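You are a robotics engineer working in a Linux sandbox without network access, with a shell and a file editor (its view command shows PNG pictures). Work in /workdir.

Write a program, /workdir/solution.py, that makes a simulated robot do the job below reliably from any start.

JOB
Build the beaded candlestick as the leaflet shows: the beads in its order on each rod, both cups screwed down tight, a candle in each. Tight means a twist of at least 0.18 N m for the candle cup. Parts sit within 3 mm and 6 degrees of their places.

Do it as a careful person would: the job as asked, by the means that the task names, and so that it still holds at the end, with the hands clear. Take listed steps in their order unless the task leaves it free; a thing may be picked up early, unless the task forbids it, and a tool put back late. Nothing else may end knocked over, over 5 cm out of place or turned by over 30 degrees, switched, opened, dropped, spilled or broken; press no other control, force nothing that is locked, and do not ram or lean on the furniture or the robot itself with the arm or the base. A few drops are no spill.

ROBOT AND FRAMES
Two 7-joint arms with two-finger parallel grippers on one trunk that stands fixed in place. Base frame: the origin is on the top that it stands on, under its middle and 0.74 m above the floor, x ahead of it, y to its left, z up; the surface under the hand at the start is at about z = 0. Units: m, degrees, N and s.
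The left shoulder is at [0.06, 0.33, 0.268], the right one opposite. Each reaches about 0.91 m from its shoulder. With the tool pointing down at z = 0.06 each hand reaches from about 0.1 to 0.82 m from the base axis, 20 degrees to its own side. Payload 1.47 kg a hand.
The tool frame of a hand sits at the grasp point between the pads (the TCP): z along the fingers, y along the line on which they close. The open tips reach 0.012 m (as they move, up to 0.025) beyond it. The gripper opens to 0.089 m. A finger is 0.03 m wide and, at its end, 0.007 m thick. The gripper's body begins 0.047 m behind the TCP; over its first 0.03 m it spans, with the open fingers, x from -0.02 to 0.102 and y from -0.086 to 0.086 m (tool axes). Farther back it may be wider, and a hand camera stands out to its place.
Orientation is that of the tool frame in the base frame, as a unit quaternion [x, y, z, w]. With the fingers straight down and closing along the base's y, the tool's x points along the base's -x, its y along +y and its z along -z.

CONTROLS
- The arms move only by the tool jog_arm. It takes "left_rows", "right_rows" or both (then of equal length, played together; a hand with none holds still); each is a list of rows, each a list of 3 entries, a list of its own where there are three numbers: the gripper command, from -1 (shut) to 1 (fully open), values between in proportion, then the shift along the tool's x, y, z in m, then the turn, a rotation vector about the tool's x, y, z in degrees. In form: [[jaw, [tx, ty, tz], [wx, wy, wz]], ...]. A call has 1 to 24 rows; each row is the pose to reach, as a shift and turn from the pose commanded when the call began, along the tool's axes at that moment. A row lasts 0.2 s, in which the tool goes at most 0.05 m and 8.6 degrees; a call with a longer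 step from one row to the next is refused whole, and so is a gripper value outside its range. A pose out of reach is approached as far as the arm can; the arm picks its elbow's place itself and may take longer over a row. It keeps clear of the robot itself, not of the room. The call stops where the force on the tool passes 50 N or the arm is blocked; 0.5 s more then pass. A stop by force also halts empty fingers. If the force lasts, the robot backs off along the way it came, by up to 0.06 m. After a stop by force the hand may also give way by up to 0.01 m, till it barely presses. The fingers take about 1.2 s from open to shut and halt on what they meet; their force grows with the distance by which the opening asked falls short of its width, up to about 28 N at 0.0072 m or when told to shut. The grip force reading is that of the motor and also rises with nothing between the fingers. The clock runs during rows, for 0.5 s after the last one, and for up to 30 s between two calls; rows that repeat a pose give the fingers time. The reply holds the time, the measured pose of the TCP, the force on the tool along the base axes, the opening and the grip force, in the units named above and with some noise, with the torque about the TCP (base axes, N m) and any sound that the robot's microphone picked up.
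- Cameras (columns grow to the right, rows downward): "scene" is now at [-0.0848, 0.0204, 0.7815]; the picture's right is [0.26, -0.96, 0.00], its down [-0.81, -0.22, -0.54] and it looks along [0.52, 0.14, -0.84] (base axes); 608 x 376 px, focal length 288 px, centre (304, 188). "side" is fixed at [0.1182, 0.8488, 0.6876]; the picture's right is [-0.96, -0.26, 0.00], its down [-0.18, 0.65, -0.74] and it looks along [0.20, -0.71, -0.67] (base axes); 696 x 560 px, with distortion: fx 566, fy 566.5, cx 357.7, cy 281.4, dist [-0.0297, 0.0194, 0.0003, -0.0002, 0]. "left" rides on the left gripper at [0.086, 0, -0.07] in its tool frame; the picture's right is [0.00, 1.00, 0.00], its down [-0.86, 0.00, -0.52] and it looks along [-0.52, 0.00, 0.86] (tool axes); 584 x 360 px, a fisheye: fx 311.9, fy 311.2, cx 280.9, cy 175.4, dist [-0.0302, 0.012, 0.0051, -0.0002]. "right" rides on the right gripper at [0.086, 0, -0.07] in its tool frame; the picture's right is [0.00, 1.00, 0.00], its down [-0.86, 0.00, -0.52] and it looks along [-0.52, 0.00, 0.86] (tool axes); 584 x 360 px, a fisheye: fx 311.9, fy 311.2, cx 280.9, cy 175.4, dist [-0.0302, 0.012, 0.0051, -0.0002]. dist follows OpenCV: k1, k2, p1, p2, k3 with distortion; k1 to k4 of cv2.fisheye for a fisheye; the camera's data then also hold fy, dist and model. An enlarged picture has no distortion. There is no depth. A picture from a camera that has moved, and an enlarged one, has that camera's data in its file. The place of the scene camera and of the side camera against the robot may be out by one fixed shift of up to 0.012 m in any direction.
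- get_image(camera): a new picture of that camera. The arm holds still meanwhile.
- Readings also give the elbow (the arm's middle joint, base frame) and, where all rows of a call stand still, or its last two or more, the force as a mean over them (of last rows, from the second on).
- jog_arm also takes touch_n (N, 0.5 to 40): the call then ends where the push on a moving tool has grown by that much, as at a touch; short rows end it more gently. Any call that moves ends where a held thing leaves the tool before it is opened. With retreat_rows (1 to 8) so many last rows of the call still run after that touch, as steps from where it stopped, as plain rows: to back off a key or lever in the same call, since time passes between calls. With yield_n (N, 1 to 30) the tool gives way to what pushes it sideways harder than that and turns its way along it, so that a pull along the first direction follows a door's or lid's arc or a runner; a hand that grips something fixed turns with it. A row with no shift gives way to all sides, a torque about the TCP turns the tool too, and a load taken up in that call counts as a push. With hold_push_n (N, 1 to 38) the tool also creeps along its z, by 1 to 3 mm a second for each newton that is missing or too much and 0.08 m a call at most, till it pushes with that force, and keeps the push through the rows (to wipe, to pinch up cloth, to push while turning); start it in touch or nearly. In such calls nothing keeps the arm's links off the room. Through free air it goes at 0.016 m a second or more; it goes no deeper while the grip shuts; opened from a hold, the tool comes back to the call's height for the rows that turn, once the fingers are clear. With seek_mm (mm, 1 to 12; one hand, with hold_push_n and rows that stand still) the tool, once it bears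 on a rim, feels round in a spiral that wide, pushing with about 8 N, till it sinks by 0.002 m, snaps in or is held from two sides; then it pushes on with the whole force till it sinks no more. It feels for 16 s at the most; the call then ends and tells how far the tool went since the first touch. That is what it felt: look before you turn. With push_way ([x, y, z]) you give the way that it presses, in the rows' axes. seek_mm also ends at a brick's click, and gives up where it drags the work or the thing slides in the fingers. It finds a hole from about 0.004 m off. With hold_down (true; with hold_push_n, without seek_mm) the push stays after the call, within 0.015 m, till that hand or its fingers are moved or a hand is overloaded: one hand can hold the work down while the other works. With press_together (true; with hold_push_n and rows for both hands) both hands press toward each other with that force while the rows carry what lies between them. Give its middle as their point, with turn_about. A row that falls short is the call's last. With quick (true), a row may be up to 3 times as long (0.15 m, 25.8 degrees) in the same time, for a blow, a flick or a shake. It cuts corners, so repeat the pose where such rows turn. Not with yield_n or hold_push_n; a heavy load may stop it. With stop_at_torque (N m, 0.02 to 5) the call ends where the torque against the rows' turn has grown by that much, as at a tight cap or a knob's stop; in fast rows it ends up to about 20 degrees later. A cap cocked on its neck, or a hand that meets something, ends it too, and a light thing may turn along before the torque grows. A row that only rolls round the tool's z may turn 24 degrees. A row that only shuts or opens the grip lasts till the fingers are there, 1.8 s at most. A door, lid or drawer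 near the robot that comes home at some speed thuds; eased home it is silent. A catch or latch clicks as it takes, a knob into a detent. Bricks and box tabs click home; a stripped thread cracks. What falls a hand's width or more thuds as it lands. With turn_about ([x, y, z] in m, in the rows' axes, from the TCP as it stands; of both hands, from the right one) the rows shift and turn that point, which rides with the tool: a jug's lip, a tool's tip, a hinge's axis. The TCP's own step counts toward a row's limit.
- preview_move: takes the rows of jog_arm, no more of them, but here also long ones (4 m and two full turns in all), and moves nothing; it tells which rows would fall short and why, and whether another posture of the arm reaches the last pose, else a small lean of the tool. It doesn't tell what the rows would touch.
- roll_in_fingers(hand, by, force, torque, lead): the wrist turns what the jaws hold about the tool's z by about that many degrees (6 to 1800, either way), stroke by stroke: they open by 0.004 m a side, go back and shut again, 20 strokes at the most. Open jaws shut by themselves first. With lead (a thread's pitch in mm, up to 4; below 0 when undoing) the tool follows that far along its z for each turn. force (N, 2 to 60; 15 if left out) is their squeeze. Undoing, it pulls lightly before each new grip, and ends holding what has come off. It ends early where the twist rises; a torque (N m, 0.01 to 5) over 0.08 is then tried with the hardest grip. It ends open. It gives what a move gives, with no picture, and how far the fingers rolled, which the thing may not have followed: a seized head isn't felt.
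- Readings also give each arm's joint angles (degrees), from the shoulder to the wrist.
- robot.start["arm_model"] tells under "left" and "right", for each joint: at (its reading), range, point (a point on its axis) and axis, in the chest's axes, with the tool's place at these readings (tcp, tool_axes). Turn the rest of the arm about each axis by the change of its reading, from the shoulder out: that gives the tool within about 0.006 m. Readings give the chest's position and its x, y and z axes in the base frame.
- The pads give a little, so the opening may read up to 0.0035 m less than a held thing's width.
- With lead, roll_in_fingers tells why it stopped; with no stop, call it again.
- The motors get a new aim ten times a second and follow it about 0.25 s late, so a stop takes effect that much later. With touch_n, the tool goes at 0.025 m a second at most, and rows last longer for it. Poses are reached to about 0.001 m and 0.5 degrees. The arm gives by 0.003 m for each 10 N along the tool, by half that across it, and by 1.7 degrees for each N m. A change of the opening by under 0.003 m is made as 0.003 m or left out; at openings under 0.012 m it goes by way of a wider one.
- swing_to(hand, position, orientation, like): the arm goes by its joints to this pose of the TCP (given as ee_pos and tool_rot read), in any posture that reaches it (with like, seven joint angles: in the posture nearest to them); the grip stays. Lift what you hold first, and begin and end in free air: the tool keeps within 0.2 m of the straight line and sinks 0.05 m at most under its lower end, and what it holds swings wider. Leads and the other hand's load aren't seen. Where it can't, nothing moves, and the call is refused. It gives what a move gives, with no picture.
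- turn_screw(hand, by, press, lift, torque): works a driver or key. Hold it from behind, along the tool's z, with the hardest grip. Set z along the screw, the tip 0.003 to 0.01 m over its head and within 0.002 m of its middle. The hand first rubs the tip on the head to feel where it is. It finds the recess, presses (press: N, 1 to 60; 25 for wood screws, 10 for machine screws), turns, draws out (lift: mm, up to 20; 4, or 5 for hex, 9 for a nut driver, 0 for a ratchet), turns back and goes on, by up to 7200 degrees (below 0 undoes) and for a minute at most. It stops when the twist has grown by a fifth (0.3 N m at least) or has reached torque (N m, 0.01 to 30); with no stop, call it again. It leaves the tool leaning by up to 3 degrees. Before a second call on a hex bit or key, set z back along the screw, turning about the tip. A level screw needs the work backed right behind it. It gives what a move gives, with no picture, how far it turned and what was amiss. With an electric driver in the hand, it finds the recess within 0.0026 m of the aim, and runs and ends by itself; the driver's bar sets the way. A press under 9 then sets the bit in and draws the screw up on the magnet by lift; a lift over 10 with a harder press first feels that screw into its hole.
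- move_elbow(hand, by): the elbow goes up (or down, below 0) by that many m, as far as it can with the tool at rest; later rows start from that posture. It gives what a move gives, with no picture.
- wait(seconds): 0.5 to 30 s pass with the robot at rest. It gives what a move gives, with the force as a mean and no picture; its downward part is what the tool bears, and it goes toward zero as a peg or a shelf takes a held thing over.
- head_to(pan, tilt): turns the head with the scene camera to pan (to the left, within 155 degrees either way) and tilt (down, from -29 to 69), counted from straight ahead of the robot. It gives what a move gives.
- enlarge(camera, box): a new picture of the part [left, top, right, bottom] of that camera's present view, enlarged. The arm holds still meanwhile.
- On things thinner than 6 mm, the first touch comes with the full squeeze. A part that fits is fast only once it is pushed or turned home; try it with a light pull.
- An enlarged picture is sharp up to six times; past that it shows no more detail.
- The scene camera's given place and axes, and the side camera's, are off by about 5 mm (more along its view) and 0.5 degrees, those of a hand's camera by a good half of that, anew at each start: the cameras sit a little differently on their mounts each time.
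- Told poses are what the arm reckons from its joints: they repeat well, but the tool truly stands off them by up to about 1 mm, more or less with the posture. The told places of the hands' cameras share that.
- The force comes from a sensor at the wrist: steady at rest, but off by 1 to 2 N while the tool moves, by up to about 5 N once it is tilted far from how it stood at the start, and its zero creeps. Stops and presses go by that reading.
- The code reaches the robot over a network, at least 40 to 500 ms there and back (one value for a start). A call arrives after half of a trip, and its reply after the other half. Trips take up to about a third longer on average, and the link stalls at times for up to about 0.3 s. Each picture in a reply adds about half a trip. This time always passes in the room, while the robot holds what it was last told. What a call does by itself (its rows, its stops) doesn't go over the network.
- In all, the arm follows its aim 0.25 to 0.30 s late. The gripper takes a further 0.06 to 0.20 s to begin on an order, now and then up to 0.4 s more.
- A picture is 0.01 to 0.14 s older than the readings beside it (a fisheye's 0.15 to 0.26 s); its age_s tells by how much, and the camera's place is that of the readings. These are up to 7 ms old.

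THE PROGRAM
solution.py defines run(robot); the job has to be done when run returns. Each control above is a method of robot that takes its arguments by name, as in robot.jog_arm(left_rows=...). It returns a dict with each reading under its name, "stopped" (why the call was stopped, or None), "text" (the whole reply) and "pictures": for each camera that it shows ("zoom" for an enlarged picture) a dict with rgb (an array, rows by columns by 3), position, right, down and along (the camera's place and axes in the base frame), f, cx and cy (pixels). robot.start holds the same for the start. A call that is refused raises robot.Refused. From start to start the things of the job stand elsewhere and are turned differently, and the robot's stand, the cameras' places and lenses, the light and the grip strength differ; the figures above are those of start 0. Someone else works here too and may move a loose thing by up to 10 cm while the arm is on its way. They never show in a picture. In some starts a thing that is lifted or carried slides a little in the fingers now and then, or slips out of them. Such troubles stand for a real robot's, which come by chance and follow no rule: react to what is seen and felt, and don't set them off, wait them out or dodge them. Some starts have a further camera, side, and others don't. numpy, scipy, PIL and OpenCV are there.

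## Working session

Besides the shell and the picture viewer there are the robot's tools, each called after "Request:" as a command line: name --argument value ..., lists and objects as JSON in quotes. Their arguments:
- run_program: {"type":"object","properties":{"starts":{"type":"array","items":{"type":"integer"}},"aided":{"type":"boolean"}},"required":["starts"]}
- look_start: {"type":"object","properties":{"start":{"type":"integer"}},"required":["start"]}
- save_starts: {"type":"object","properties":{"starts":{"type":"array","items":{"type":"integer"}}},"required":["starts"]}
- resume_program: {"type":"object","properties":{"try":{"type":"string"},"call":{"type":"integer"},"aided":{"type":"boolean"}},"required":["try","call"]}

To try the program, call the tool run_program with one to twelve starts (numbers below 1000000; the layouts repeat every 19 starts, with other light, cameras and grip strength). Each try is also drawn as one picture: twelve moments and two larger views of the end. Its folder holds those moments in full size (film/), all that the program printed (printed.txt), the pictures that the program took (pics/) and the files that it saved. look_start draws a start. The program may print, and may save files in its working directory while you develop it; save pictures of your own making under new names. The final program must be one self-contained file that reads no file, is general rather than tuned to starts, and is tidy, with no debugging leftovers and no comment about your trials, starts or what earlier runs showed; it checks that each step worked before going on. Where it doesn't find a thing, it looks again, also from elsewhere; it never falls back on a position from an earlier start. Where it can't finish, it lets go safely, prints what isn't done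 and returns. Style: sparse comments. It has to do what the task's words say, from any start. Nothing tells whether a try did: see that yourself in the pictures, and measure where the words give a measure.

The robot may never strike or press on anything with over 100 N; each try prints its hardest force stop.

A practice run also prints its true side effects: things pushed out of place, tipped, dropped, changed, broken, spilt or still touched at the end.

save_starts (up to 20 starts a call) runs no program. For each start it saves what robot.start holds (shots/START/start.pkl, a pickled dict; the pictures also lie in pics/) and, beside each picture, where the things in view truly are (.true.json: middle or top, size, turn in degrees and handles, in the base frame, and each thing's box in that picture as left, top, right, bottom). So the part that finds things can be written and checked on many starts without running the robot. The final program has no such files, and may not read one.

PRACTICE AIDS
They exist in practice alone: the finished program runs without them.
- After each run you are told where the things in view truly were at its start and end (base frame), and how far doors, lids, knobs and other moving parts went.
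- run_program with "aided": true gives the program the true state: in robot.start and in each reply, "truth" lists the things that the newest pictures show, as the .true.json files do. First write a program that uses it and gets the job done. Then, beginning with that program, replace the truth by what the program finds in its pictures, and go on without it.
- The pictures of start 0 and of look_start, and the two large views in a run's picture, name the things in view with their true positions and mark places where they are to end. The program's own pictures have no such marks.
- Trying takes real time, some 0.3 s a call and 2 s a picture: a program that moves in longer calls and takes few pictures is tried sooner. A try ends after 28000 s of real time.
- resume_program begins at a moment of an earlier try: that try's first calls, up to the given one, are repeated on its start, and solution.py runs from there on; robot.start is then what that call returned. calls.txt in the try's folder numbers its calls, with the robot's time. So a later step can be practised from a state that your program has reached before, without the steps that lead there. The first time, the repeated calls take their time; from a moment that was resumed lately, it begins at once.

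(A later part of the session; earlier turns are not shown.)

```bash
cd /workdir; cat src/30_view.py src/50_rig.py; cat dev/build.sh dev/rec.py dev/e.py dev/src.py dev/mont.py dev/truth.py
```

```text
# ---------------------------------------------------------------- pictures

MOUNT_AT = np.array([0.0864, 0.0, -0.0703])
MOUNT_AXES = np.array([[0, 1, 0], [-0.856, 0, -0.517], [-0.517, 0, 0.856]])
FISHEYE_SIZE = (584, 360)


def sample(image, uv, nearest=False):
    flat = np.clip(uv, -9, 9999).astype(np.float32).reshape(-1, 2)
    count = len(flat)
    grid = np.concatenate([flat, np.zeros((-count % 512 or 512, 2), np.float32)]).reshape(-1, 512, 2)
    values = cv2.remap(image, grid, None, cv2.INTER_NEAREST if nearest else cv2.INTER_LINEAR)
    return values.reshape(grid.shape[0] * 512, -1)[:count].reshape(uv.shape[:-1] + image.shape[2:])


def tones(rgb):
    """Log brightness, redness and yellowness."""
    r, g, b = np.moveaxis(np.log(np.asarray(rgb, np.float32) + 10), -1, 0)
    return np.stack([(r + g + b) / 3, r - g, g - b], -1)


class View:
    """An enlarged picture with its camera; offset is the camera's true shift and turn in its own axes."""

    def __init__(self, picture, offset=np.zeros(6)):
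        self.picture = picture
        self.rgb = np.ascontiguousarray(picture["rgb"])
        self.f, self.middle = picture["f"], np.array([picture["cx"], picture["cy"]])
        self.told_at = np.array(picture["position"], float)
        self.told_axes = Rotation.from_matrix([picture["right"], picture["down"], picture["along"]]).as_matrix()
        self.tool_axes = Rotation.from_matrix(self.told_axes.T @ MOUNT_AXES).as_matrix()
        self.tool_at = self.told_at - self.tool_axes @ MOUNT_AT
        self.open = np.ones(self.rgb.shape[:2], np.uint8)
        self.cache = {}
        self.correct(offset)

    def correct(self, offset):
        self.at = self.told_at + offset[:3] @ self.told_axes
        self.axes = Rotation.from_rotvec(offset[3:]).as_matrix().T @ self.told_axes

    def project(self, points):
        c = (points - self.at) @ self.axes.T
        return self.middle + self.f * c[..., :2] / np.maximum(c[..., 2:], 1e-4)

    def ray(self, uv):
        xy = (np.asarray(uv, float) - self.middle) / self.f
        return unit(np.concatenate([xy, np.ones(xy.shape[:-1] + (1,))], -1) @ self.axes)

    def on_level(self, uv, z):
        ray = self.ray(uv)
        return self.at + ray * (z - self.at[2]) / ray[..., 2:]

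    def scale(self, point):
        """Pixels for each metre at a point."""
        return self.f / max((point - self.at) @ self.axes[2], 0.02)

    def shows(self, points):
        return sample(self.open, self.project(points), True) > 0

    def hide(self, points):
        ahead = (points - self.at) @ self.axes[2] > 0.015
        if ahead.sum() > 2:
            hull = cv2.convexHull(np.clip(self.project(points[ahead]), -2e4, 2e4).astype(np.int32))
            cv2.fillConvexPoly(self.open, hull, 0)

    def hide_balls(self, balls):
        shell = unit(np.array([(x, y, z) for x in (-1, 0, 1) for y in (-1, 0, 1) for z in (-1, 0, 1) if x or y or z]))
        for ball in balls:
            if np.linalg.norm(ball[:3] - self.at) > ball[3] + 0.03:
                self.hide(ball[:3] + 1.05 * ball[3] * shell)

    def hide_hand(self, width, margin=0.0007):
        for middle, half in list(zip(*hand_boxes(width)))[:11]:
            self.hide(self.tool_at + (middle + CORNERS * (half + margin)) @ self.tool_axes.T)

    def tones(self, blur):
        if ("tones", blur) not in self.cache:
            self.cache["tones", blur] = cv2.GaussianBlur(tones(self.rgb), (0, 0), blur)
        return self.cache["tones", blur]

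    def contrast(self, blur):
        """The colour gradient's structure tensor, scaled to the height of a step."""
        if ("contrast", blur) not in self.cache:
            image = cv2.GaussianBlur(tones(self.rgb), (0, 0), blur) * np.float32([1, 1.3, 1]) * 2.5 * math.hypot(blur, 1)
            gx, gy = (cv2.Sobel(image, -1, *order, scale=1 / 8) for order in ((1, 0), (0, 1)))
            self.cache["contrast", blur] = np.dstack([(gx * gx).sum(2), (gx * gy).sum(2), (gy * gy).sum(2)])
        return self.cache["contrast", blur]

    def normals(self, points, ways):
        uv = self.project(points)
        along = unit(self.project(points + 1e-4 * ways) - uv)
        return uv, along[..., ::-1] * (-1, 1)

    def edge(self, uv, normal, blur):
        """How strong an edge lies across the normals at these pixels."""
        xx, xy, yy = np.moveaxis(sample(self.contrast(blur), uv), -1, 0)
        nx, ny = np.float32(normal[..., 0]), np.float32(normal[..., 1])
        across = np.maximum(xx * nx * nx + 2 * xy * nx * ny + yy * ny * ny, 0)
        return np.maximum(np.sqrt(across) - np.sqrt(np.maximum(xx + yy - across, 0)), 0)

    def blur_for(self, point, size):
        return min((1.0, 1.5, 2.2, 3.3, 5.0, 7.5, 11.0), key=lambda b: abs(math.log(b / (size * self.scale(point)))))


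def edge_support(views, outline_for, size):
    """For n guesses, the mean edge strength (0 to 1) along their outlines, and how many views' worth of them show."""
    total, seen = 0.0, 0.0
    for view in views:
        points, ways = outline_for(view)
        uv, normal = view.normals(points, ways)
        strength = view.edge(uv, normal, view.blur_for(points.reshape(-1, 3)[0], size))
        shown = sample(view.open, uv, True)
        total = total + (shown * strength ** 2 / (strength ** 2 + 0.12 ** 2)).mean(-1)
        seen = seen + shown.mean(-1)
    return total / (seen + 0.15), seen


def nearest_edges(view, points, ways, reach, size):
    """Pixels, normals, signed steps to the best edge within reach (m), and the trust in each."""
    uv, normal = view.normals(points, ways)
    middle = points.mean(0)
    blur = view.blur_for(middle, size)
    pixels = max(reach * view.scale(middle), 2.0)
    steps = np.linspace(-pixels, pixels, 2 * int(min(1.5 * pixels / blur, 12)) + 5)
    line = uv[:, None] + steps[:, None] * normal[:, None]
    strength = view.edge(line, normal[:, None], blur)
    peak = (strength[:, 1:-1] >= strength[:, :-2]) & (strength[:, 1:-1] >= strength[:, 2:])
    trust = strength[:, 1:-1] ** 2 / (strength[:, 1:-1] ** 2 + 0.1 ** 2) * peak
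    best = (trust * strength[:, 1:-1] ** 0.15 * np.exp(-(steps[1:-1] / pixels) ** 2)).argmax(1)
    rows = np.arange(len(uv))
    a, b, c = (strength[rows, best + k] for k in range(3))
    step = steps[best + 1] + np.clip((c - a) / np.maximum(4 * b - 2 * a - 2 * c, 1e-6), -1, 1) * (steps[1] - steps[0])
    shown = sample(view.open, line, True)[rows, best + 1] * sample(view.open, uv, True)
    return uv, normal, step, trust[rows, best] * shown


def fit_edges(views, outline_for, sigma, reaches, slack=None, prior=None):
    """Fits parameters so that outline_for(view, x) lies on edges.

    sigma is each parameter's expected spread, slack how far (m) each view may be off as a whole, prior gives further
    scaled residuals. Returns the parameters, the share of the outline that found an edge, and their spread.
    """
    sigma = np.asarray(sigma, float)
    n = len(sigma)
    slack = np.full(len(views), 1e-5) if slack is None else np.asarray(slack, float)
    x, shifts = np.zeros(n), np.zeros((len(views), 2))
    for reach in reaches:
        A, b, hits, seen = [], [], 0.0, 0.0
        for k, view in enumerate(views):
            points, ways, moved = outline_for(view, x)
            scale = view.scale(points.mean(0))
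            drift = shifts[k] @ view.axes[:2]
            uv, normal, step, trust = nearest_edges(view, points + drift, ways, reach, reach / 4)
            rows = np.zeros((len(uv), n + shifts.size))
            for i, dx in enumerate(np.eye(n) * 1e-6):
                rows[:, i] = ((view.project(moved(x + dx) + drift) - uv) * normal).sum(1) * 1e6 / scale
            rows[:, n + 2 * k:n + 2 * k + 2] = normal
            noise = max(reach / 2.5, 0.7 / scale)
            A.append(rows * (np.sqrt(trust) / noise)[:, None])
            b.append(np.stack([step / scale / noise, np.sqrt(trust)]))
            hits += (trust * (np.abs(step) < max(0.6 * reach * scale, 1.2))).sum()
            seen += sample(view.open, uv, True).sum()
        A, (miss, root) = np.vstack(A), np.hstack(b)
        spread = np.r_[sigma, np.repeat(slack, 2)]
        B, c = np.diag(1 / spread), -np.r_[x, shifts.ravel()] / spread
        if prior:
            extra = np.stack([(prior(x + dx) - prior(x)) * 1e6 for dx in np.eye(n) * 1e-6], 1)
            B, c = np.vstack([B, np.pad(extra, ((0, 0), (0, shifts.size)))]), np.r_[c, -prior(x)]
        weight = np.ones(len(miss))
        for _ in range(4):
            H = A.T @ (A * weight[:, None]) + B.T @ B
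            change = np.linalg.solve(H, A.T @ (weight * miss * root) + B.T @ c)
            weight = 1 / (1 + (miss - A @ change / np.maximum(root, 1e-6)) ** 2 * 2) ** 2
        x, shifts = x + change[:n], shifts + change[n:].reshape(-1, 2)
    return x, hits / (seen + 10), np.sqrt(np.diag(np.linalg.inv(H))[:n])


def rigid_outline(points_for, pivot, freedom):
    """Outlines for fit_edges of a body that shifts and turns about pivot; freedom (6 by n) picks the ways."""
    def outline_for(view, x):
        def motion(x):
            twist = freedom @ x
            return pivot + twist[:3], Rotation.from_rotvec(twist[3:]).as_matrix()

        def moved(x):
            at, R = motion(x)
            return at + rest @ R.T

        at, R = motion(x)
        points, ways = points_for(view, at, R)
        rest = (points - at) @ R
        return points, ways, moved
    return outline_for


def best_step(profile, span):
    """Where a profile rises most from the span before to the span after."""
    profile = np.nan_to_num(profile, nan=np.nanmedian(profile))
    rise = np.convolve(profile, np.r_[np.ones(span), -np.ones(span)] / span, "valid")
    return rise.argmax() + span, rise.max()


def find_room(views):
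    """The walls from where the grey top ends, and the leaflet from its outline."""
    def warmth(across, along, flip):
        a, b = np.meshgrid(across, along, indexing="ij")
        points = np.stack([b, a, 0 * a] if flip else [a, b, 0 * a], -1)
        values = np.hstack([np.where(v.shows(points), sample(v.tones(1.0), v.project(points))[..., 1:].sum(-1), np.nan)
                            for v in views])
        known = np.isfinite(values).sum(1) > 8
        return np.where(known, np.nanmedian(np.where(known[:, None], values, 0), 1), np.nan)

    ys = np.arange(-0.38, -0.68, -0.002)
    step, side_rise = best_step(warmth(ys, np.arange(0.2, 0.55, 0.004), True), 8)
    side_wall = ys[step]
    xs = np.arange(0.5, 0.86, 0.002)
    step, back_rise = best_step(warmth(xs, np.r_[side_wall + 0.05:side_wall + 0.36:0.004, 0.56:0.72:0.004], False), 12)
    back_wall = xs[step]

    rise = Room.LEAFLET_TOP * np.array([math.tan(Room.LEAFLET_LEAN), 0, 1])
    t = np.linspace(0, 1, 30)[:, None]
    points = np.vstack([t * (0, 0.418, 0), 0.7 * t * rise, 0.7 * t * rise + (0, 0.418, 0)])
    ways = unit(np.vstack([0 * t + (0, 1, 0), 0 * t + rise, 0 * t + rise]))
    grid = np.mgrid[-0.1:0.04:0.003, -0.11:0.11:0.003, 0:1].reshape(3, -1).T
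    corners = grid + (back_wall - 0.223, side_wall + 0.478, 0)
    support, _ = edge_support(views, lambda view: (corners[:, None] + points, ways), 0.003)
    front, right, _ = corners[(support - 1.2 * np.linalg.norm(grid, axis=1)).argmax()]
    return Room(side_wall, back_wall, (front, right, right + 0.418)), min(side_rise, back_rise) > 0.03


# ---------------------------------------------------------------- moving and looking

HANDS = ("left", "right")


class Trouble(Exception):
    """A step didn't work; the caller looks again and tries another way."""


def other(hand):
    return HANDS[hand == "left"]


class Rig:
    """The robot, with the poses and openings that it was last told."""

    def __init__(self, robot):
        self.robot, self.state = robot, robot.start
        self.aim = {hand: self.pose(hand) for hand in HANDS}
        self.opening = {hand: self.width(hand) for hand in HANDS}
        self.offset = {camera: np.zeros(6) for camera in HANDS + ("scene",)}
        self.rng = np.random.default_rng(0)

    def call(self, name, **arguments):
        try:
            reply = getattr(self.robot, name)(**arguments)
        except self.robot.Refused as refusal:
            raise Trouble(f"{name} was refused: {refusal}") from None
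        if "left_ee_pos" in reply:
            self.state = reply
        return reply

    def pose(self, hand):
        return np.array(self.state[hand + "_ee_pos"]), Rotation.from_quat(self.state[hand + "_tool_rot"]).as_matrix()

    def joints(self, hand):
        return np.radians(self.state[hand + "_joint angles"])

    def width(self, hand):
        return self.state[hand + "_gripper_width"]

    def force(self, hand):
        return np.array(self.state[hand + "_contact_force"])

    def balls(self, hand):
        return whole_arm_balls(hand, self.joints(hand), self.width(hand))

    def jaw(self, hand):
        return float(np.clip(2 * self.opening[hand] / FULL_OPEN - 1, -1, 1))

    def grip(self, hand, opening):
        self.opening[hand] = min(opening, FULL_OPEN)
        self.call("jog_arm", **{hand + "_rows": [[self.jaw(hand), [0, 0, 0], [0, 0, 0]]] * 2})
        return self.width(hand)

    def line(self, hand, p, R=None, speed=0.15, **options):
        """A straight move of the tool; returns why it was stopped, or None."""
        R = self.aim[hand][1] if R is None else R
        while True:
            p0, R0 = self.aim[hand]
            shift, turn = R0.T @ (p - p0), Rotation.from_matrix(R0.T @ R).as_rotvec(degrees=True)
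            count = int(max(np.linalg.norm(shift) / (0.2 * speed), np.linalg.norm(turn) / 7.5)) + 1
            shares = [min(i / count, 1) for i in range(1, min(count + 1, 24) + 1)]
            rows = [[self.jaw(hand), (shift * s).tolist(), (turn * s).tolist()] for s in shares]
            reply = self.call("jog_arm", **{hand + "_rows": rows}, **options)
            share = shares[-1]
            self.aim[hand] = p0 + share * (p - p0), R0 @ Rotation.from_rotvec(turn * share, degrees=True).as_matrix()
            missed = np.linalg.norm(self.pose(hand)[0] - self.aim[hand][0]) > 0.005
            if reply["stopped"] or missed:
                self.aim[hand] = self.pose(hand)
                return reply["stopped"] or "the arm fell short"
            if share == 1:
                return None

    def swing(self, space, goal, boxes):
        hand = space.hand
        route = joint_route(space, self.joints(hand), goal, boxes, self.rng)
        if route is None:
            raise Trouble("no clear way for the arm")
        legs = list(zip(route, route[1:]))
        while legs:
            a, b = legs.pop(0)
            origins, axes = link_frames(hand, np.linspace(a, b, 9))
            tcp = origins[6]
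            if (np.linalg.norm(tcp - np.linspace(tcp[0], tcp[-1], 9), axis=1).max() > 0.08
                    or tcp[:, 2].min() < tcp[[0, -1], 2].min() - 0.02):
                legs[:0] = [(a, (a + b) / 2), ((a + b) / 2, b)]
                continue
            reply = self.call("swing_to", hand=hand, position=tcp[-1].tolist(), like=np.degrees(b).tolist(),
                              orientation=Rotation.from_matrix(axes[6][-1]).as_quat().tolist())
            self.aim[hand] = tcp[-1], axes[6][-1]
            if reply["stopped"] or np.abs(self.joints(hand) - b).max() > 0.3:
                self.aim[hand] = self.pose(hand)
                raise Trouble(f"the swing went astray: {reply['stopped']}")

    def enlarge(self, camera, box):
        reply = self.call("enlarge", camera=camera, box=[int(round(edge)) for edge in box])
        view = View(reply["pictures"]["zoom"], self.offset[camera])
        view.camera = camera
        view.hide_balls(TRUNK_BALLS - (0, 0, 0, 0.003))
        for hand in HANDS:
            view.hide_balls(self.balls(hand)[:(BALL_LINK <= 4).sum() if hand == camera else None])
        if camera in HANDS:
            view.hide_hand(self.width(camera))
        return view

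    def look(self, hand, point, radius):
        """An enlarged picture of the ball round a point."""
        pixel, distance = fisheye_pixel(*self.pose(hand), point)
        half = max(312 * radius / distance, 44)
        pixel = np.clip(pixel, 12, np.subtract(FISHEYE_SIZE, 12))
        return self.enlarge(hand, np.r_[np.maximum(pixel - half, 0), np.minimum(pixel + half, FISHEYE_SIZE)])


def fisheye_pixel(p, R, point):
    c = MOUNT_AXES @ ((point - p) @ R - MOUNT_AT)
    angle = math.atan2(math.hypot(c[0], c[1]), c[2])
    return (281, 175) + 312 * angle * (1 - 0.025 * angle ** 2) * unit(c[:2]), np.linalg.norm(c)
#!/bin/bash
cd /workdir; cat src/*.py dev/rec.py ${1:-dev/e.py} > solution.py; python3 -c "import ast;ast.parse(open('solution.py').read())"

# ---- dev recorder
import pickle, time, sys, traceback
class Rec:
    def __init__(s,robot):
        s.robot=robot; s.start=robot.start; s.Refused=robot.Refused; s.f=open('calls.pkl','wb'); s.n=0; s.txt=open('log.txt','w'); s.t0=time.time()
        s.dump('start',{},robot.start)
    def dump(s,name,k,r):
        r=dict(r); r['pictures']={c:{a:(cv2.imencode('.webp',b[...,::-1],[cv2.IMWRITE_WEBP_QUALITY,97])[1].tobytes() if a=='rgb' else b) for a,b in p.items()} for c,p in r.get('pictures',{}).items()}
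        pickle.dump((name,k,r),s.f); s.f.flush()
    def __getattr__(s,name):
        def f(**k):
            s.n+=1
            try: r=getattr(s.robot,name)(**k)
            except s.Refused as e:
                s.dump(name,k,{'refused':str(e)}); note('REFUSED',name,e); raise
            s.dump(name,k,r)
            if r.get('stopped'): note('stopped',name,r['stopped'][:110])
            for l in r['text'].split('\n'):
                if any(w in l for w in('sound','leant','hear','left the','thud','crack','click')): note('TEXT',l[:200])
            return r
        return f
REC=None
def note(*a):
    if REC: print('[%d %.0fs]'%(REC.n,time.time()-REC.t0),*a,file=REC.txt,flush=True)
    else: print(*a)
np.set_printoptions(precision=4,suppress=True,linewidth=200)
def run(robot):
    global REC
    REC=Rec(robot); rig=Rig(REC)
    rig.call('head_to',pan=8,tilt=60)
    sv=rig.enlarge('scene',[60,40,548,342])
    room,ok=find_room([sv]); note('room',room.side_wall,room.back_wall,room.leaflet,ok)
    rig.enlarge('right',[0,0,300,300])
    room.side_wall=min(room.side_wall,(rig.balls('right')@[0,1,0,-1]).min())
    things=np.array([(x,y,0.1,0.09) for x in np.arange(0.15,0.5,0.05) for y in np.arange(0,0.3,0.05)])
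    def space(h): return Space(h,room,[],things,rig.balls(other(h)))
    def goto(h,poses):
        sp=space(h); B=hand_boxes(rig.width(h)); c=[]
        for p,R,pen in poses:
            if sp.hand_gap(p[None],R[None],B)[0]<0.015: continue
            Q,cost=ranked_postures(sp,p,R,B,rig.joints(h))
            if len(Q): c.append((cost[0]+pen,Q[0]))
        c.sort(key=lambda a:a[0])
        for cost,q in c[:4]:
            try: rig.swing(sp,q,B); note(h,round(cost,2),np.round(np.degrees(q)),rig.state[h+'_joint angles'],(rig.pose(h)[0]-rig.aim[h][0])*1000); return True
            except Trouble as e: note(e)
        note('FAILED',h,len(c))
    def park(h):
        s=1 if h=='left' else -1
        goto(h,[(np.array([x,s*y,z]),tool_down(yaw,t),3*(0.45-z)+3*(0.42-y)) for x in(0.2,0.26) for y in (0.3,0.35,0.42) for z in(0.3,0.42) for yaw in(0,60*s,-60*s) for t in(0,25)])
    def station(h,c):
        poses=[]
        for yaw in range(0,360,45):
            for t in(-31,-22):
                R=tool_down(yaw,t); poses.append((np.array(c)-R@MOUNT_AT,R,(t+31)*0.03))
        return goto(h,poses)
    def fingers(h):
        for w in(0.089,0.045,0.015):
            rig.grip(h,w); p,R=rig.pose(h)
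            for s in((1,-1) if w>0.05 else (0,)):
                rig.look(h,p+R@[0,s*(w/2+0.003),tip_reach(w)-0.016],0.03 if s else 0.04)
    x0=room.leaflet[0]-0.14
    park('right')
    for h,ys in(('left',(0.53,0.36,0.19)),('right',(0.04,-0.12,-0.27))):
        for i,y in enumerate(ys):
            if not station(h,[x0+0.04*(-1)**i,y,0.40]): continue
            if i==0: fingers(h); rig.grip(h,0.004)
            for b in([90,0,290,190],[272,0,472,190],[90,170,290,360],[272,170,472,360]): rig.enlarge(h,b)
        park(h)
import glob,sys
sys.path.insert(0,'/workdir/dev')
for _f in sorted(glob.glob('/workdir/src/*.py')): exec(compile(open(_f).read(),_f,'exec'))
import pickle,time
from mont import mont
from truth import truth
np.set_printoptions(precision=4,suppress=True,linewidth=200)
import sys,cv2,numpy as np,os
def mont(files,out,cols=3,w=584,label=True):
    ims=[]
    for f in files:
        im=cv2.imread(f) if isinstance(f,str) else f
        s=w/im.shape[1]
        im=cv2.resize(im,None,fx=s,fy=s,interpolation=cv2.INTER_AREA if s<1 else cv2.INTER_CUBIC)[:, :w]
        if label and isinstance(f,str): cv2.putText(im,os.path.basename(f)[:-4],(3,14),0,0.5,(0,255,255),1,cv2.LINE_AA)
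        ims.append(im)
    rows=[]
    for i in range(0,len(ims),cols):
        r=ims[i:i+cols]; h=max(a.shape[0] for a in r)
        row=np.zeros((h,w*cols,3),np.uint8)
        for j,a in enumerate(r): row[:a.shape[0],j*w:j*w+a.shape[1]]=a
        rows.append(row)
    cv2.imwrite(out,np.vstack(rows))
if __name__=='__main__':
    mont(sys.argv[4:],sys.argv[1],int(sys.argv[2]),int(sys.argv[3]))
import json,glob,sys
def truth(s):
    T={}
    for f in glob.glob(f'/workdir/shots/{s}/pics/*.true.json'):
        for t in json.load(open(f))['things']:
            T[(t['name'],tuple(t['centre']))]=t
    return [T[k] for k in sorted(T)]
if __name__=='__main__':
    for s in sys.argv[1:]:
        print('---',s)
        for t in truth(s):
            print(t['name'],t['centre'],t['size'],t['yaw'],t['tilt'],t['foot_top_z'],{k:v for k,v in t.items() if k not in('name','centre','size','yaw','tilt','foot_top_z','box')} or '')
```

```bash
cd /workdir; cat runs/008_start1/log.txt; cd runs/008_start1/pics; python3 /workdir/dev/mont.py /workdir/view/m1.png 4 400 009_zoom.png 010_zoom.png 013_zoom.png 015_zoom.png 017_zoom.png 018_zoom.png 019_zoom.png 020_zoom.png 023_zoom.png 024_zoom.png 025_zoom.png 026_zoom.png 028_zoom.png 029_zoom.png 030_zoom.png 031_zoom.png; ls
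```

```text
[2 1s] room -0.4940000000000001 0.6440000000000001 (np.float64(0.43200000000000016), np.float64(-0.03900000000000012), np.float64(0.3789999999999999)) True
[5 3s] right 0.44 [  -4.  -62.    2.  135.  -19.   92. -126.] [-1.5, -61.4, 0.6, 134.9, -20.5, 92.8, -124.8] [ 0.3 -0.3  0.1]
[6 4s] left 0.45 [ -30.   -3.  -23.  110.   17.   98. -144.] [-27.9, -3.6, -25.1, 110.1, 16.9, 98.2, -143.7] [-0.5     0.3479  0.0582]
[19 11s] left 0.29 [ -26.  -42.  -15.  142.   15.   97. -126.] [-24.1, -42.5, -16.2, 142.3, 14.3, 97.1, -124.8] [-0.6    -0.3521 -0.3418]
[24 14s] left 0.28 [  -7.  -41.    2.  145.   33.   81. -102.] [-7.2, -40.9, 2.8, 145.0, 32.8, 80.9, -102.1] [ 0.4    -0.4521 -0.4418]
[30 18s] left 0.34 [ -24.  -45.   -0.  122.   -0.  104. -144.] [-23.5, -45.1, -0.5, 121.6, -0.2, 103.7, -144.0] [ 0.2  0.7 -0.1]
[33 20s] right 0.59 [ 22. -26.  16. 137.  39.  54. -72.] [22.3, -25.8, 16.3, 137.3, 39.2, 53.6, -71.5] [-0.3     0.0521  0.3582]
[46 28s] right 0.31 [   6.  -30.    9.  136.   30.   92. -126.] [4.5, -30.6, 9.6, 135.8, 30.6, 92.6, -126.5] [-0.1655 -0.8345  0.0582]
[51 31s] right 0.39 [-17. -69.  -0. 160.  28.  74. -66.] [-14.7, -68.5, -1.3, 160.5, 26.8, 73.4, -64.9] [ 0.0655 -0.4345 -0.0418]
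[56 35s] right 0.4 [ -16.  -73.    4.  138.  -14.   97. -138.] [-12.2, -72.6, 3.2, 137.4, -15.6, 98.0, -135.6] [-0.2  0.3 -0. ]
000_left.json
000_left.png
000_right.json
000_right.png
000_scene.json
000_scene.png
000_side.json
000_side.png
002_zoom.json
002_zoom.png
003_zoom.json
003_zoom.png
009_zoom.json
009_zoom.png
010_zoom.json
010_zoom.png
013_zoom.json
013_zoom.png
015_zoom.json
015_zoom.png
017_zoom.json
017_zoom.png
018_zoom.json
018_zoom.png
019_zoom.json
019_zoom.png
020_zoom.json
020_zoom.png
023_zoom.json
023_zoom.png
024_zoom.json
024_zoom.png
025_zoom.json
025_zoom.png
026_zoom.json
026_zoom.png
028_zoom.json
028_zoom.png
029_zoom.json
029_zoom.png
030_zoom.json
030_zoom.png
031_zoom.json
031_zoom.png
040_zoom.json
040_zoom.png
041_zoom.json
041_zoom.png
043_zoom.json
043_zoom.png
045_zoom.json
045_zoom.png
048_zoom.json
048_zoom.png
049_zoom.json
049_zoom.png
050_zoom.json
050_zoom.png
051_zoom.json
051_zoom.png
053_zoom.json
053_zoom.png
054_zoom.json
054_zoom.png
055_zoom.json
055_zoom.png
056_zoom.json
056_zoom.png
059_zoom.json
059_zoom.png
060_zoom.json
060_zoom.png
061_zoom.json
061_zoom.png
062_zoom.json
062_zoom.png
```

View /workdir/view/m1.png

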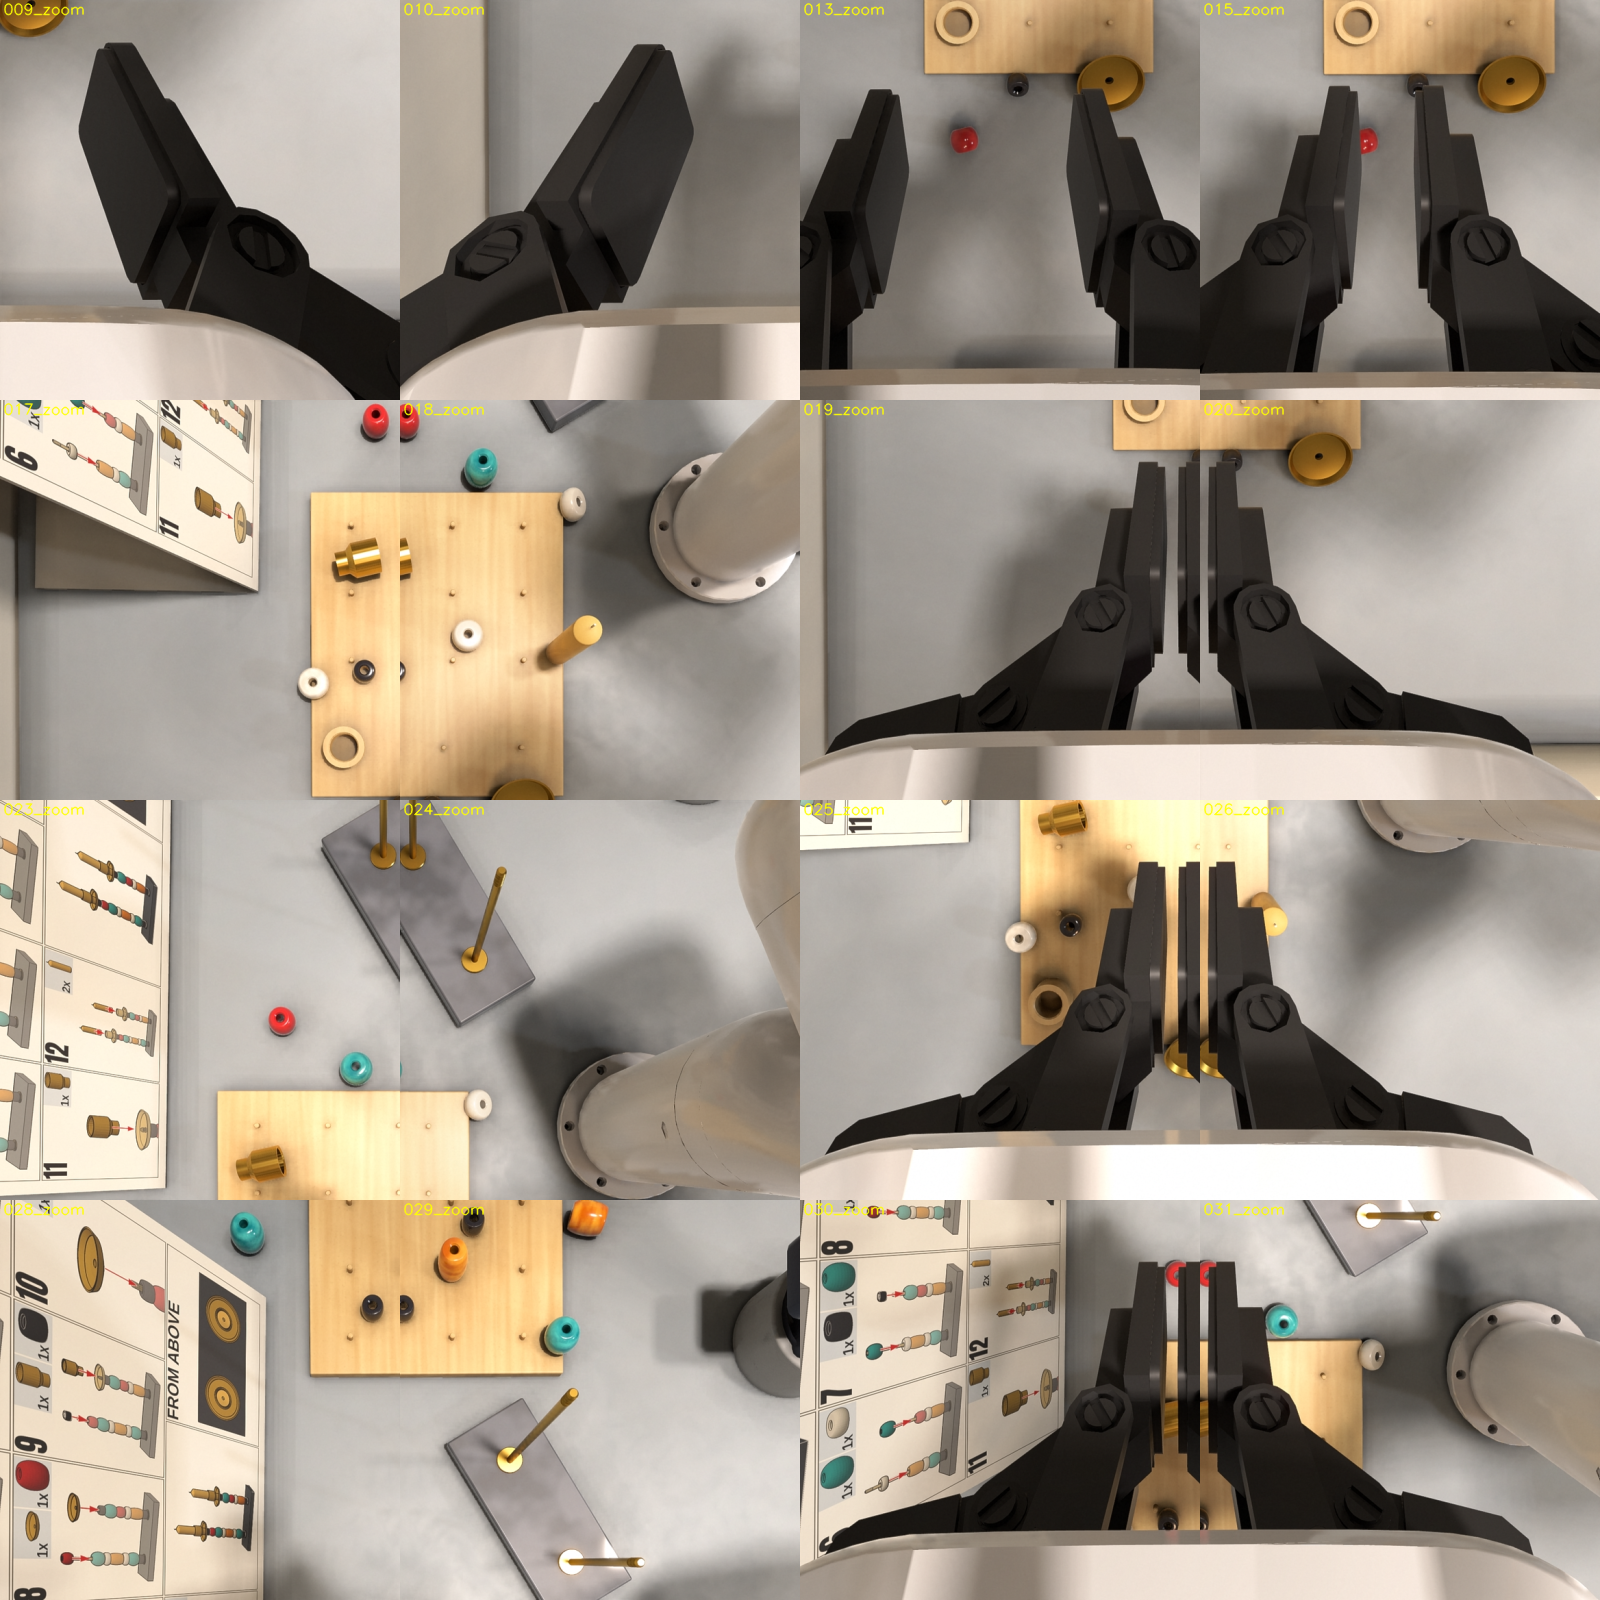

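View /workdir/start0/pics/000_scene.png

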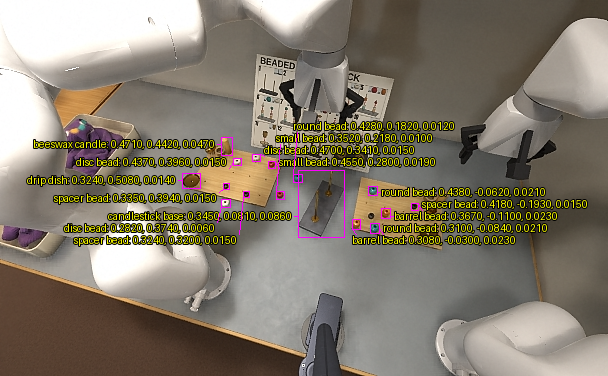

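```bash
cd /workdir; python3 dev/truth.py 0 1; cat dev/xlib.py; cat dev/geo.py; cat shots/0/pics/000_scene.true.json | head -60; ls runs/007_start0/pics | head -100
```

```text
--- 0
barrel bead [0.308, -0.03, 0.023] [0.024, 0.023, 0.028] -108.0 0 [0.009, 0.037] 
barrel bead [0.367, -0.11, 0.023] [0.024, 0.023, 0.028] 93.0 0 [0.009, 0.037] 
beeswax candle [0.471, 0.442, 0.047] [0.021, 0.021, 0.075] -79.0 0 [0.009, 0.084] 
candlestick base [0.345, 0.081, 0.086] [0.18, 0.075, 0.172] -11.0 0 [0.0, 0.172] 
disc bead [0.282, 0.374, 0.006] [0.026, 0.025, 0.012] -123.0 0 [0.0, 0.012] 
disc bead [0.437, 0.396, 0.015] [0.026, 0.025, 0.012] 20.0 0 [0.009, 0.021] 
disc bead [0.47, 0.341, 0.015] [0.026, 0.025, 0.012] 117.0 0 [0.009, 0.021] 
drip dish [0.324, 0.508, 0.014] [0.055, 0.055, 0.01] -54.0 0 [0.009, 0.019] 
round bead [0.31, -0.084, 0.021] [0.028, 0.027, 0.024] 176.0 0 [0.009, 0.033] 
round bead [0.428, 0.182, 0.012] [0.028, 0.027, 0.024] 80.0 0 [0.0, 0.024] 
round bead [0.438, -0.062, 0.021] [0.028, 0.027, 0.024] 83.0 0 [0.009, 0.033] 
small bead [0.352, 0.218, 0.01] [0.023, 0.022, 0.019] 21.0 0 [0.0, 0.019] 
small bead [0.455, 0.28, 0.019] [0.023, 0.022, 0.019] -90.0 0 [0.009, 0.028] 
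spacer bead [0.324, 0.32, 0.015] [0.019, 0.018, 0.012] 2.0 0 [0.009, 0.021] 
spacer bead [0.335, 0.394, 0.015] [0.019, 0.018, 0.012] -90.0 0 [0.009, 0.021] 
spacer bead [0.418, -0.193, 0.015] [0.019, 0.018, 0.012] -84.0 0 [0.009, 0.021] 
--- 1
barrel bead [0.18, -0.099, 0.011] [0.024, 0.023, 0.028] -100.0 86 [-0.006, 0.029] 
barrel bead [0.295, -0.057, 0.023] [0.024, 0.023, 0.028] -90.0 0 [0.009, 0.037] 
beeswax candle [0.205, 0.437, 0.047] [0.021, 0.021, 0.075] 4.0 0 [0.009, 0.084] 
candlestick base [0.222, 0.148, 0.086] [0.18, 0.075, 0.172] 121.0 0 [0.0, 0.172] 
disc bead [0.192, 0.312, 0.011] [0.026, 0.025, 0.012] 157.0 39 [-0.004, 0.026] 
disc bead [0.283, 0.424, 0.015] [0.026, 0.025, 0.012] 57.0 0 [0.009, 0.021] 
disc bead [0.387, 0.464, 0.015] [0.026, 0.025, 0.012] 115.0 0 [0.009, 0.021] 
drip dish [0.237, 0.566, 0.011] [0.055, 0.055, 0.01] -74.0 27 [-0.008, 0.031] 
round bead [0.205, 0.004, 0.021] [0.028, 0.027, 0.024] 123.0 0 [0.009, 0.033] 
round bead [0.271, 0.282, 0.012] [0.028, 0.027, 0.024] 87.0 0 [0.0, 0.024] 
round bead [0.441, -0.087, 0.012] [0.028, 0.027, 0.024] 167.0 180 [0.0, 0.024] 
small bead [0.334, 0.241, 0.01] [0.023, 0.022, 0.019] -79.0 0 [0.0, 0.019] 
small bead [0.357, 0.614, 0.011] [0.023, 0.022, 0.019] -172.0 99 [-0.006, 0.028] 
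spacer bead [0.312, 0.569, 0.009] [0.019, 0.018, 0.012] 31.0 39 [-0.003, 0.022] 
spacer bead [0.336, -0.022, 0.015] [0.019, 0.018, 0.012] 140.0 0 [0.009, 0.021] 
spacer bead [0.344, 0.454, 0.015] [0.019, 0.018, 0.012] -114.0 0 [0.009, 0.021] 
import numpy as np, pickle, cv2, os, time
from scipy.spatial.transform import Rotation as Rot
np.set_printoptions(precision=4,suppress=True,linewidth=200)
def down(yaw,tilt=0):
    R0=np.diag([-1.,1,-1])
    return Rot.from_euler('z',yaw,degrees=True).as_matrix()@R0@Rot.from_euler('y',-tilt,degrees=True).as_matrix()
class X:
    def __init__(s,robot):
        s.robot=robot; s.r=robot.start; s.jaw={h:(s.r[h+'_gripper_width']/0.089*2-1 if s.r[h+'_finger_force']<5 else -1) for h in('left','right')}; s.log=[]
        s.jaw={h:float(np.clip(v,-1,1)) for h,v in s.jaw.items()}
    def call(s,name,**k):
        r=getattr(s.robot,name)(**k)
        if 'left_ee_pos' in r: s.r=r
        return r
    def pose(s,h):
        return np.array(s.r[h+'_ee_pos']),Rot.from_quat(s.r[h+'_tool_rot']).as_matrix()
    def rows(s,h,p,R,step=0.045,astep=8,jaw=None):
        p0,R0=s.pose(h)
        d=R0.T@(np.array(p)-p0); w=Rot.from_matrix(R0.T@R).as_rotvec(degrees=True)
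        n=int(max(1,np.ceil(np.linalg.norm(d)/step),np.ceil(np.linalg.norm(w)/astep)))
        return [[s.jaw[h] if jaw is None else jaw,(d*i/n).tolist(),(w*i/n).tolist()] for i in range(1,n+1)]
    def move(s,h,p,R=None,step=0.045,fix=True,**k):
        if R is None: R=s.pose(h)[1]
        for it in range(6):
            rows=s.rows(h,p,R,step)
            last=len(rows)<=23
            rows=rows[:23]
            if last and not k: rows=rows+[rows[-1]]
            r=s.call('jog_arm',**{h+'_rows':rows},**k)
            if r['stopped']: print('STOP',r['stopped']); return r
            if last:
                e=np.linalg.norm(s.pose(h)[0]-p)
                if k or not fix or e<0.0003 or it>=2: break
        if e>0.002: print('short',e,r['text'][-400:])
        return r
    def grip(s,h,w):
        s.jaw[h]=float(np.clip(w/0.089*2-1,-1,1))
        return s.call('jog_arm',**{h+'_rows':[[s.jaw[h],[0,0,0],[0,0,0]]]*2})
    def say(s,h,tag=''):
        r=s.r; print(tag,'t',r['t'],h,r[h+'_ee_pos'],r[h+'_tool_rot'],'F',r[h+'_contact_force'],'T',r[h+'_wrist_torque'],'w',r[h+'_gripper_width'],r[h+'_finger_force'],'q',r[h+'_joint angles'],r['stopped'])
    def extra(s,r=None):
        r=r or s.r
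        print('   |'.join(l for l in r['text'].split('\n') if not l.startswith(('left_','right_','chest','head pan','t:'))))
    def pic(s,cam):
        r=s.robot.get_image(camera=cam); s.log.append((cam,{**s.r,**r})); return r['pictures'][cam]
    def zoom(s,cam,box):
        r=s.robot.enlarge(camera=cam,box=[int(round(b)) for b in box]); s.log.append((cam,{**s.r,**r})); return r['pictures']['zoom']
    def handpix(s,h,P):
        p,R=s.pose(h); q=R.T@(np.array(P)-p)-np.array([0.086,0,-0.07])
        a=np.radians(31.2); c=np.array([q[1],-np.cos(a)*q[0]-np.sin(a)*q[2],-np.sin(a)*q[0]+np.cos(a)*q[2]])
        th=np.arctan2(np.hypot(c[0],c[1]),c[2]); rr=th*(1-0.0302*th**2+0.012*th**4)*311.9/max(1e-9,np.hypot(c[0],c[1]))
        return 280.9+c[0]*rr,175.4+c[1]*rr,np.linalg.norm(c)
    def zoomat(s,h,P,rad):
        u,v,d=s.handpix(h,P); k=311.9*rad/d
        return s.zoom(h,[max(0,u-k),max(0,v-k),min(584,u+k),min(360,v+k)])
    def save(s,name='log.pkl'):
        pickle.dump(s.log,open(name,'wb'))
import numpy as np, cv2, json
from scipy.spatial.transform import Rotation as Rot
class Cam:
    def __init__(s,d):
        s.p=np.array(d['position'],float); s.R=np.array([d['right'],d['down'],d['along']],float)
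        s.f=d['f']; s.fy=d.get('fy',d['f']); s.cx=d['cx']; s.cy=d['cy']; s.model=d.get('model'); s.dist=d.get('dist'); s.rgb=d.get('rgb')
    def proj(s,P):
        c=(np.asarray(P,float)-s.p)@s.R.T
        if s.model=='fisheye':
            r=np.hypot(c[...,0],c[...,1])+1e-12; t=np.arctan2(r,c[...,2]); k=s.dist
            m=t*(1+k[0]*t**2+k[1]*t**4+k[2]*t**6+k[3]*t**8)/r
        else:
            z=np.where(c[...,2]>1e-3,c[...,2],1e-6); m=1/z
            if s.model=='radial':
                r2=np.minimum((c[...,0]**2+c[...,1]**2)*m*m,2); m=m*(1+s.dist[0]*r2+s.dist[1]*r2*r2)
        return np.stack([s.cx+s.f*c[...,0]*m,s.cy+s.fy*c[...,1]*m],-1)
def load(f):
    d=json.load(open(f[:-4]+'.json')); d['rgb']=cv2.imread(f)[...,::-1].copy(); return Cam(d)
def ortho(cam,x0,x1,y0,y1,res,z=0):
    X,Y=np.meshgrid(np.arange(x1,x0,-res),np.arange(y1,y0,-res),indexing='ij')
    uv=cam.proj(np.stack([X,Y,0*X+z],-1)).astype(np.float32)
    return cv2.remap(cam.rgb,uv[...,0],uv[...,1],cv2.INTER_LINEAR)
def frames(m,q):
    T=np.eye(4); out=[]
    for i in range(7):
        R=Rot.from_rotvec(np.array(m['axis'][i])*np.radians(q[i]-m['at'][i])).as_matrix(); p=np.array(m['point'][i])
        A=np.eye(4); A[:3,:3]=R; A[:3,3]=p-R@p; T=T@A; out.append(T)
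    return out
{"time_s": 0.0, "things": [{"name": "candlestick base", "centre": [0.345, 0.081, 0.086], "size": [0.18, 0.075, 0.172], "yaw": -11.0, "tilt": 0, "foot_top_z": [0.0, 0.172], "box": [298, 170, 344, 237]}, {"name": "spacer bead", "centre": [0.335, 0.394, 0.015], "size": [0.019, 0.018, 0.012], "yaw": -90.0, "tilt": 0, "foot_top_z": [0.009, 0.021], "box": [223, 183, 229, 189]}, {"name": "round bead", "centre": [0.31, -0.084, 0.021], "size": [0.028, 0.027, 0.024], "yaw": 176.0, "tilt": 0, "foot_top_z": [0.009, 0.033], "box": [370, 223, 379, 233]}, {"name": "disc bead", "centre": [0.282, 0.374, 0.006], "size": [0.026, 0.025, 0.012], "yaw": -123.0, "tilt": 0, "foot_top_z": [0.0, 0.012], "box": [221, 199, 230, 207]}, {"name": "barrel bead", "centre": [0.308, -0.03, 0.023], "size": [0.024, 0.023, 0.028], "yaw": -108.0, "tilt": 0, "foot_top_z": [0.009, 0.037], "box": [352, 219, 360, 229]}, {"name": "disc bead", "centre": [0.47, 0.341, 0.015], "size": [0.026, 0.025, 0.012], "yaw": 117.0, "tilt": 0, "foot_top_z": [0.009, 0.021], "box": [252, 154, 260, 161]}, {"name": "round bead", "centre": [0.438, -0.062, 0.021], "size": [0.028, 0.027, 0.024], "yaw": 83.0, "tilt": 0, "foot_top_z": [0.009, 0.033], "box": [368, 186, 377, 195]}, {"name": "small bead", "centre": [0.455, 0.28, 0.019], "size": [0.023, 0.022, 0.019], "yaw": -90.0, "tilt": 0, "foot_top_z": [0.009, 0.028], "box": [268, 161, 275, 168]}, {"name": "spacer bead", "centre": [0.418, -0.193, 0.015], "size": [0.019, 0.018, 0.012], "yaw": -84.0, "tilt": 0, "foot_top_z": [0.009, 0.021], "box": [411, 203, 418, 210]}, {"name": "drip dish", "centre": [0.324, 0.508, 0.014], "size": [0.055, 0.055, 0.01], "yaw": -54.0, "tilt": 0, "foot_top_z": [0.009, 0.019], "box": [182, 173, 200, 188]}, {"name": "beeswax candle", "centre": [0.471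, 0.442, 0.047], "size": [0.021, 0.021, 0.075], "yaw": -79.0, "tilt": 0, "foot_top_z": [0.009, 0.084], "box": [221, 137, 232, 155]}, {"name": "spacer bead", "centre": [0.324, 0.32, 0.015], "size": [0.019, 0.018, 0.012], "yaw": 2.0, "tilt": 0, "foot_top_z": [0.009, 0.021], "box": [243, 191, 249, 197]}, {"name": "barrel bead", "centre": [0.367, -0.11, 0.023], "size": [0.024, 0.023, 0.028], "yaw": 93.0, "tilt": 0, "foot_top_z": [0.009, 0.037], "box": [381, 208, 390, 218]}, {"name": "disc bead", "centre": [0.437, 0.396, 0.015], "size": [0.026, 0.025, 0.012], "yaw": 20.0, "tilt": 0, "foot_top_z": [0.009, 0.021], "box": [233, 158, 241, 165]}, {"name": "small bead", "centre": [0.352, 0.218, 0.01], "size": [0.023, 0.022, 0.019], "yaw": 21.0, "tilt": 0, "foot_top_z": [0.0, 0.019], "box": [276, 191, 284, 199]}, {"name": "round bead", "centre": [0.428, 0.182, 0.012], "size": [0.028, 0.027, 0.024], "yaw": 80.0, "tilt": 0, "foot_top_z": [0.0, 0.024], "box": [293, 174, 302, 182]}]}000_left.json
000_left.png
000_right.json
000_right.png
000_scene.json
000_scene.png
000_side.json
000_side.png
003_scene.json
003_scene.png
007_zoom.json
007_zoom.png
008_scene.json
008_scene.png
010_zoom.json
010_zoom.png
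011_scene.json
011_scene.png
012_side.json
012_side.png
015_zoom.json
015_zoom.png
018_zoom.json
018_zoom.png
019_zoom.json
019_zoom.png
021_zoom.json
021_zoom.png
026_scene.json
026_scene.png
028_zoom.json
028_zoom.png
031_zoom.json
031_zoom.png
034_scene.json
034_scene.png
036_side.json
036_side.png
038_scene.json
038_scene.png
```

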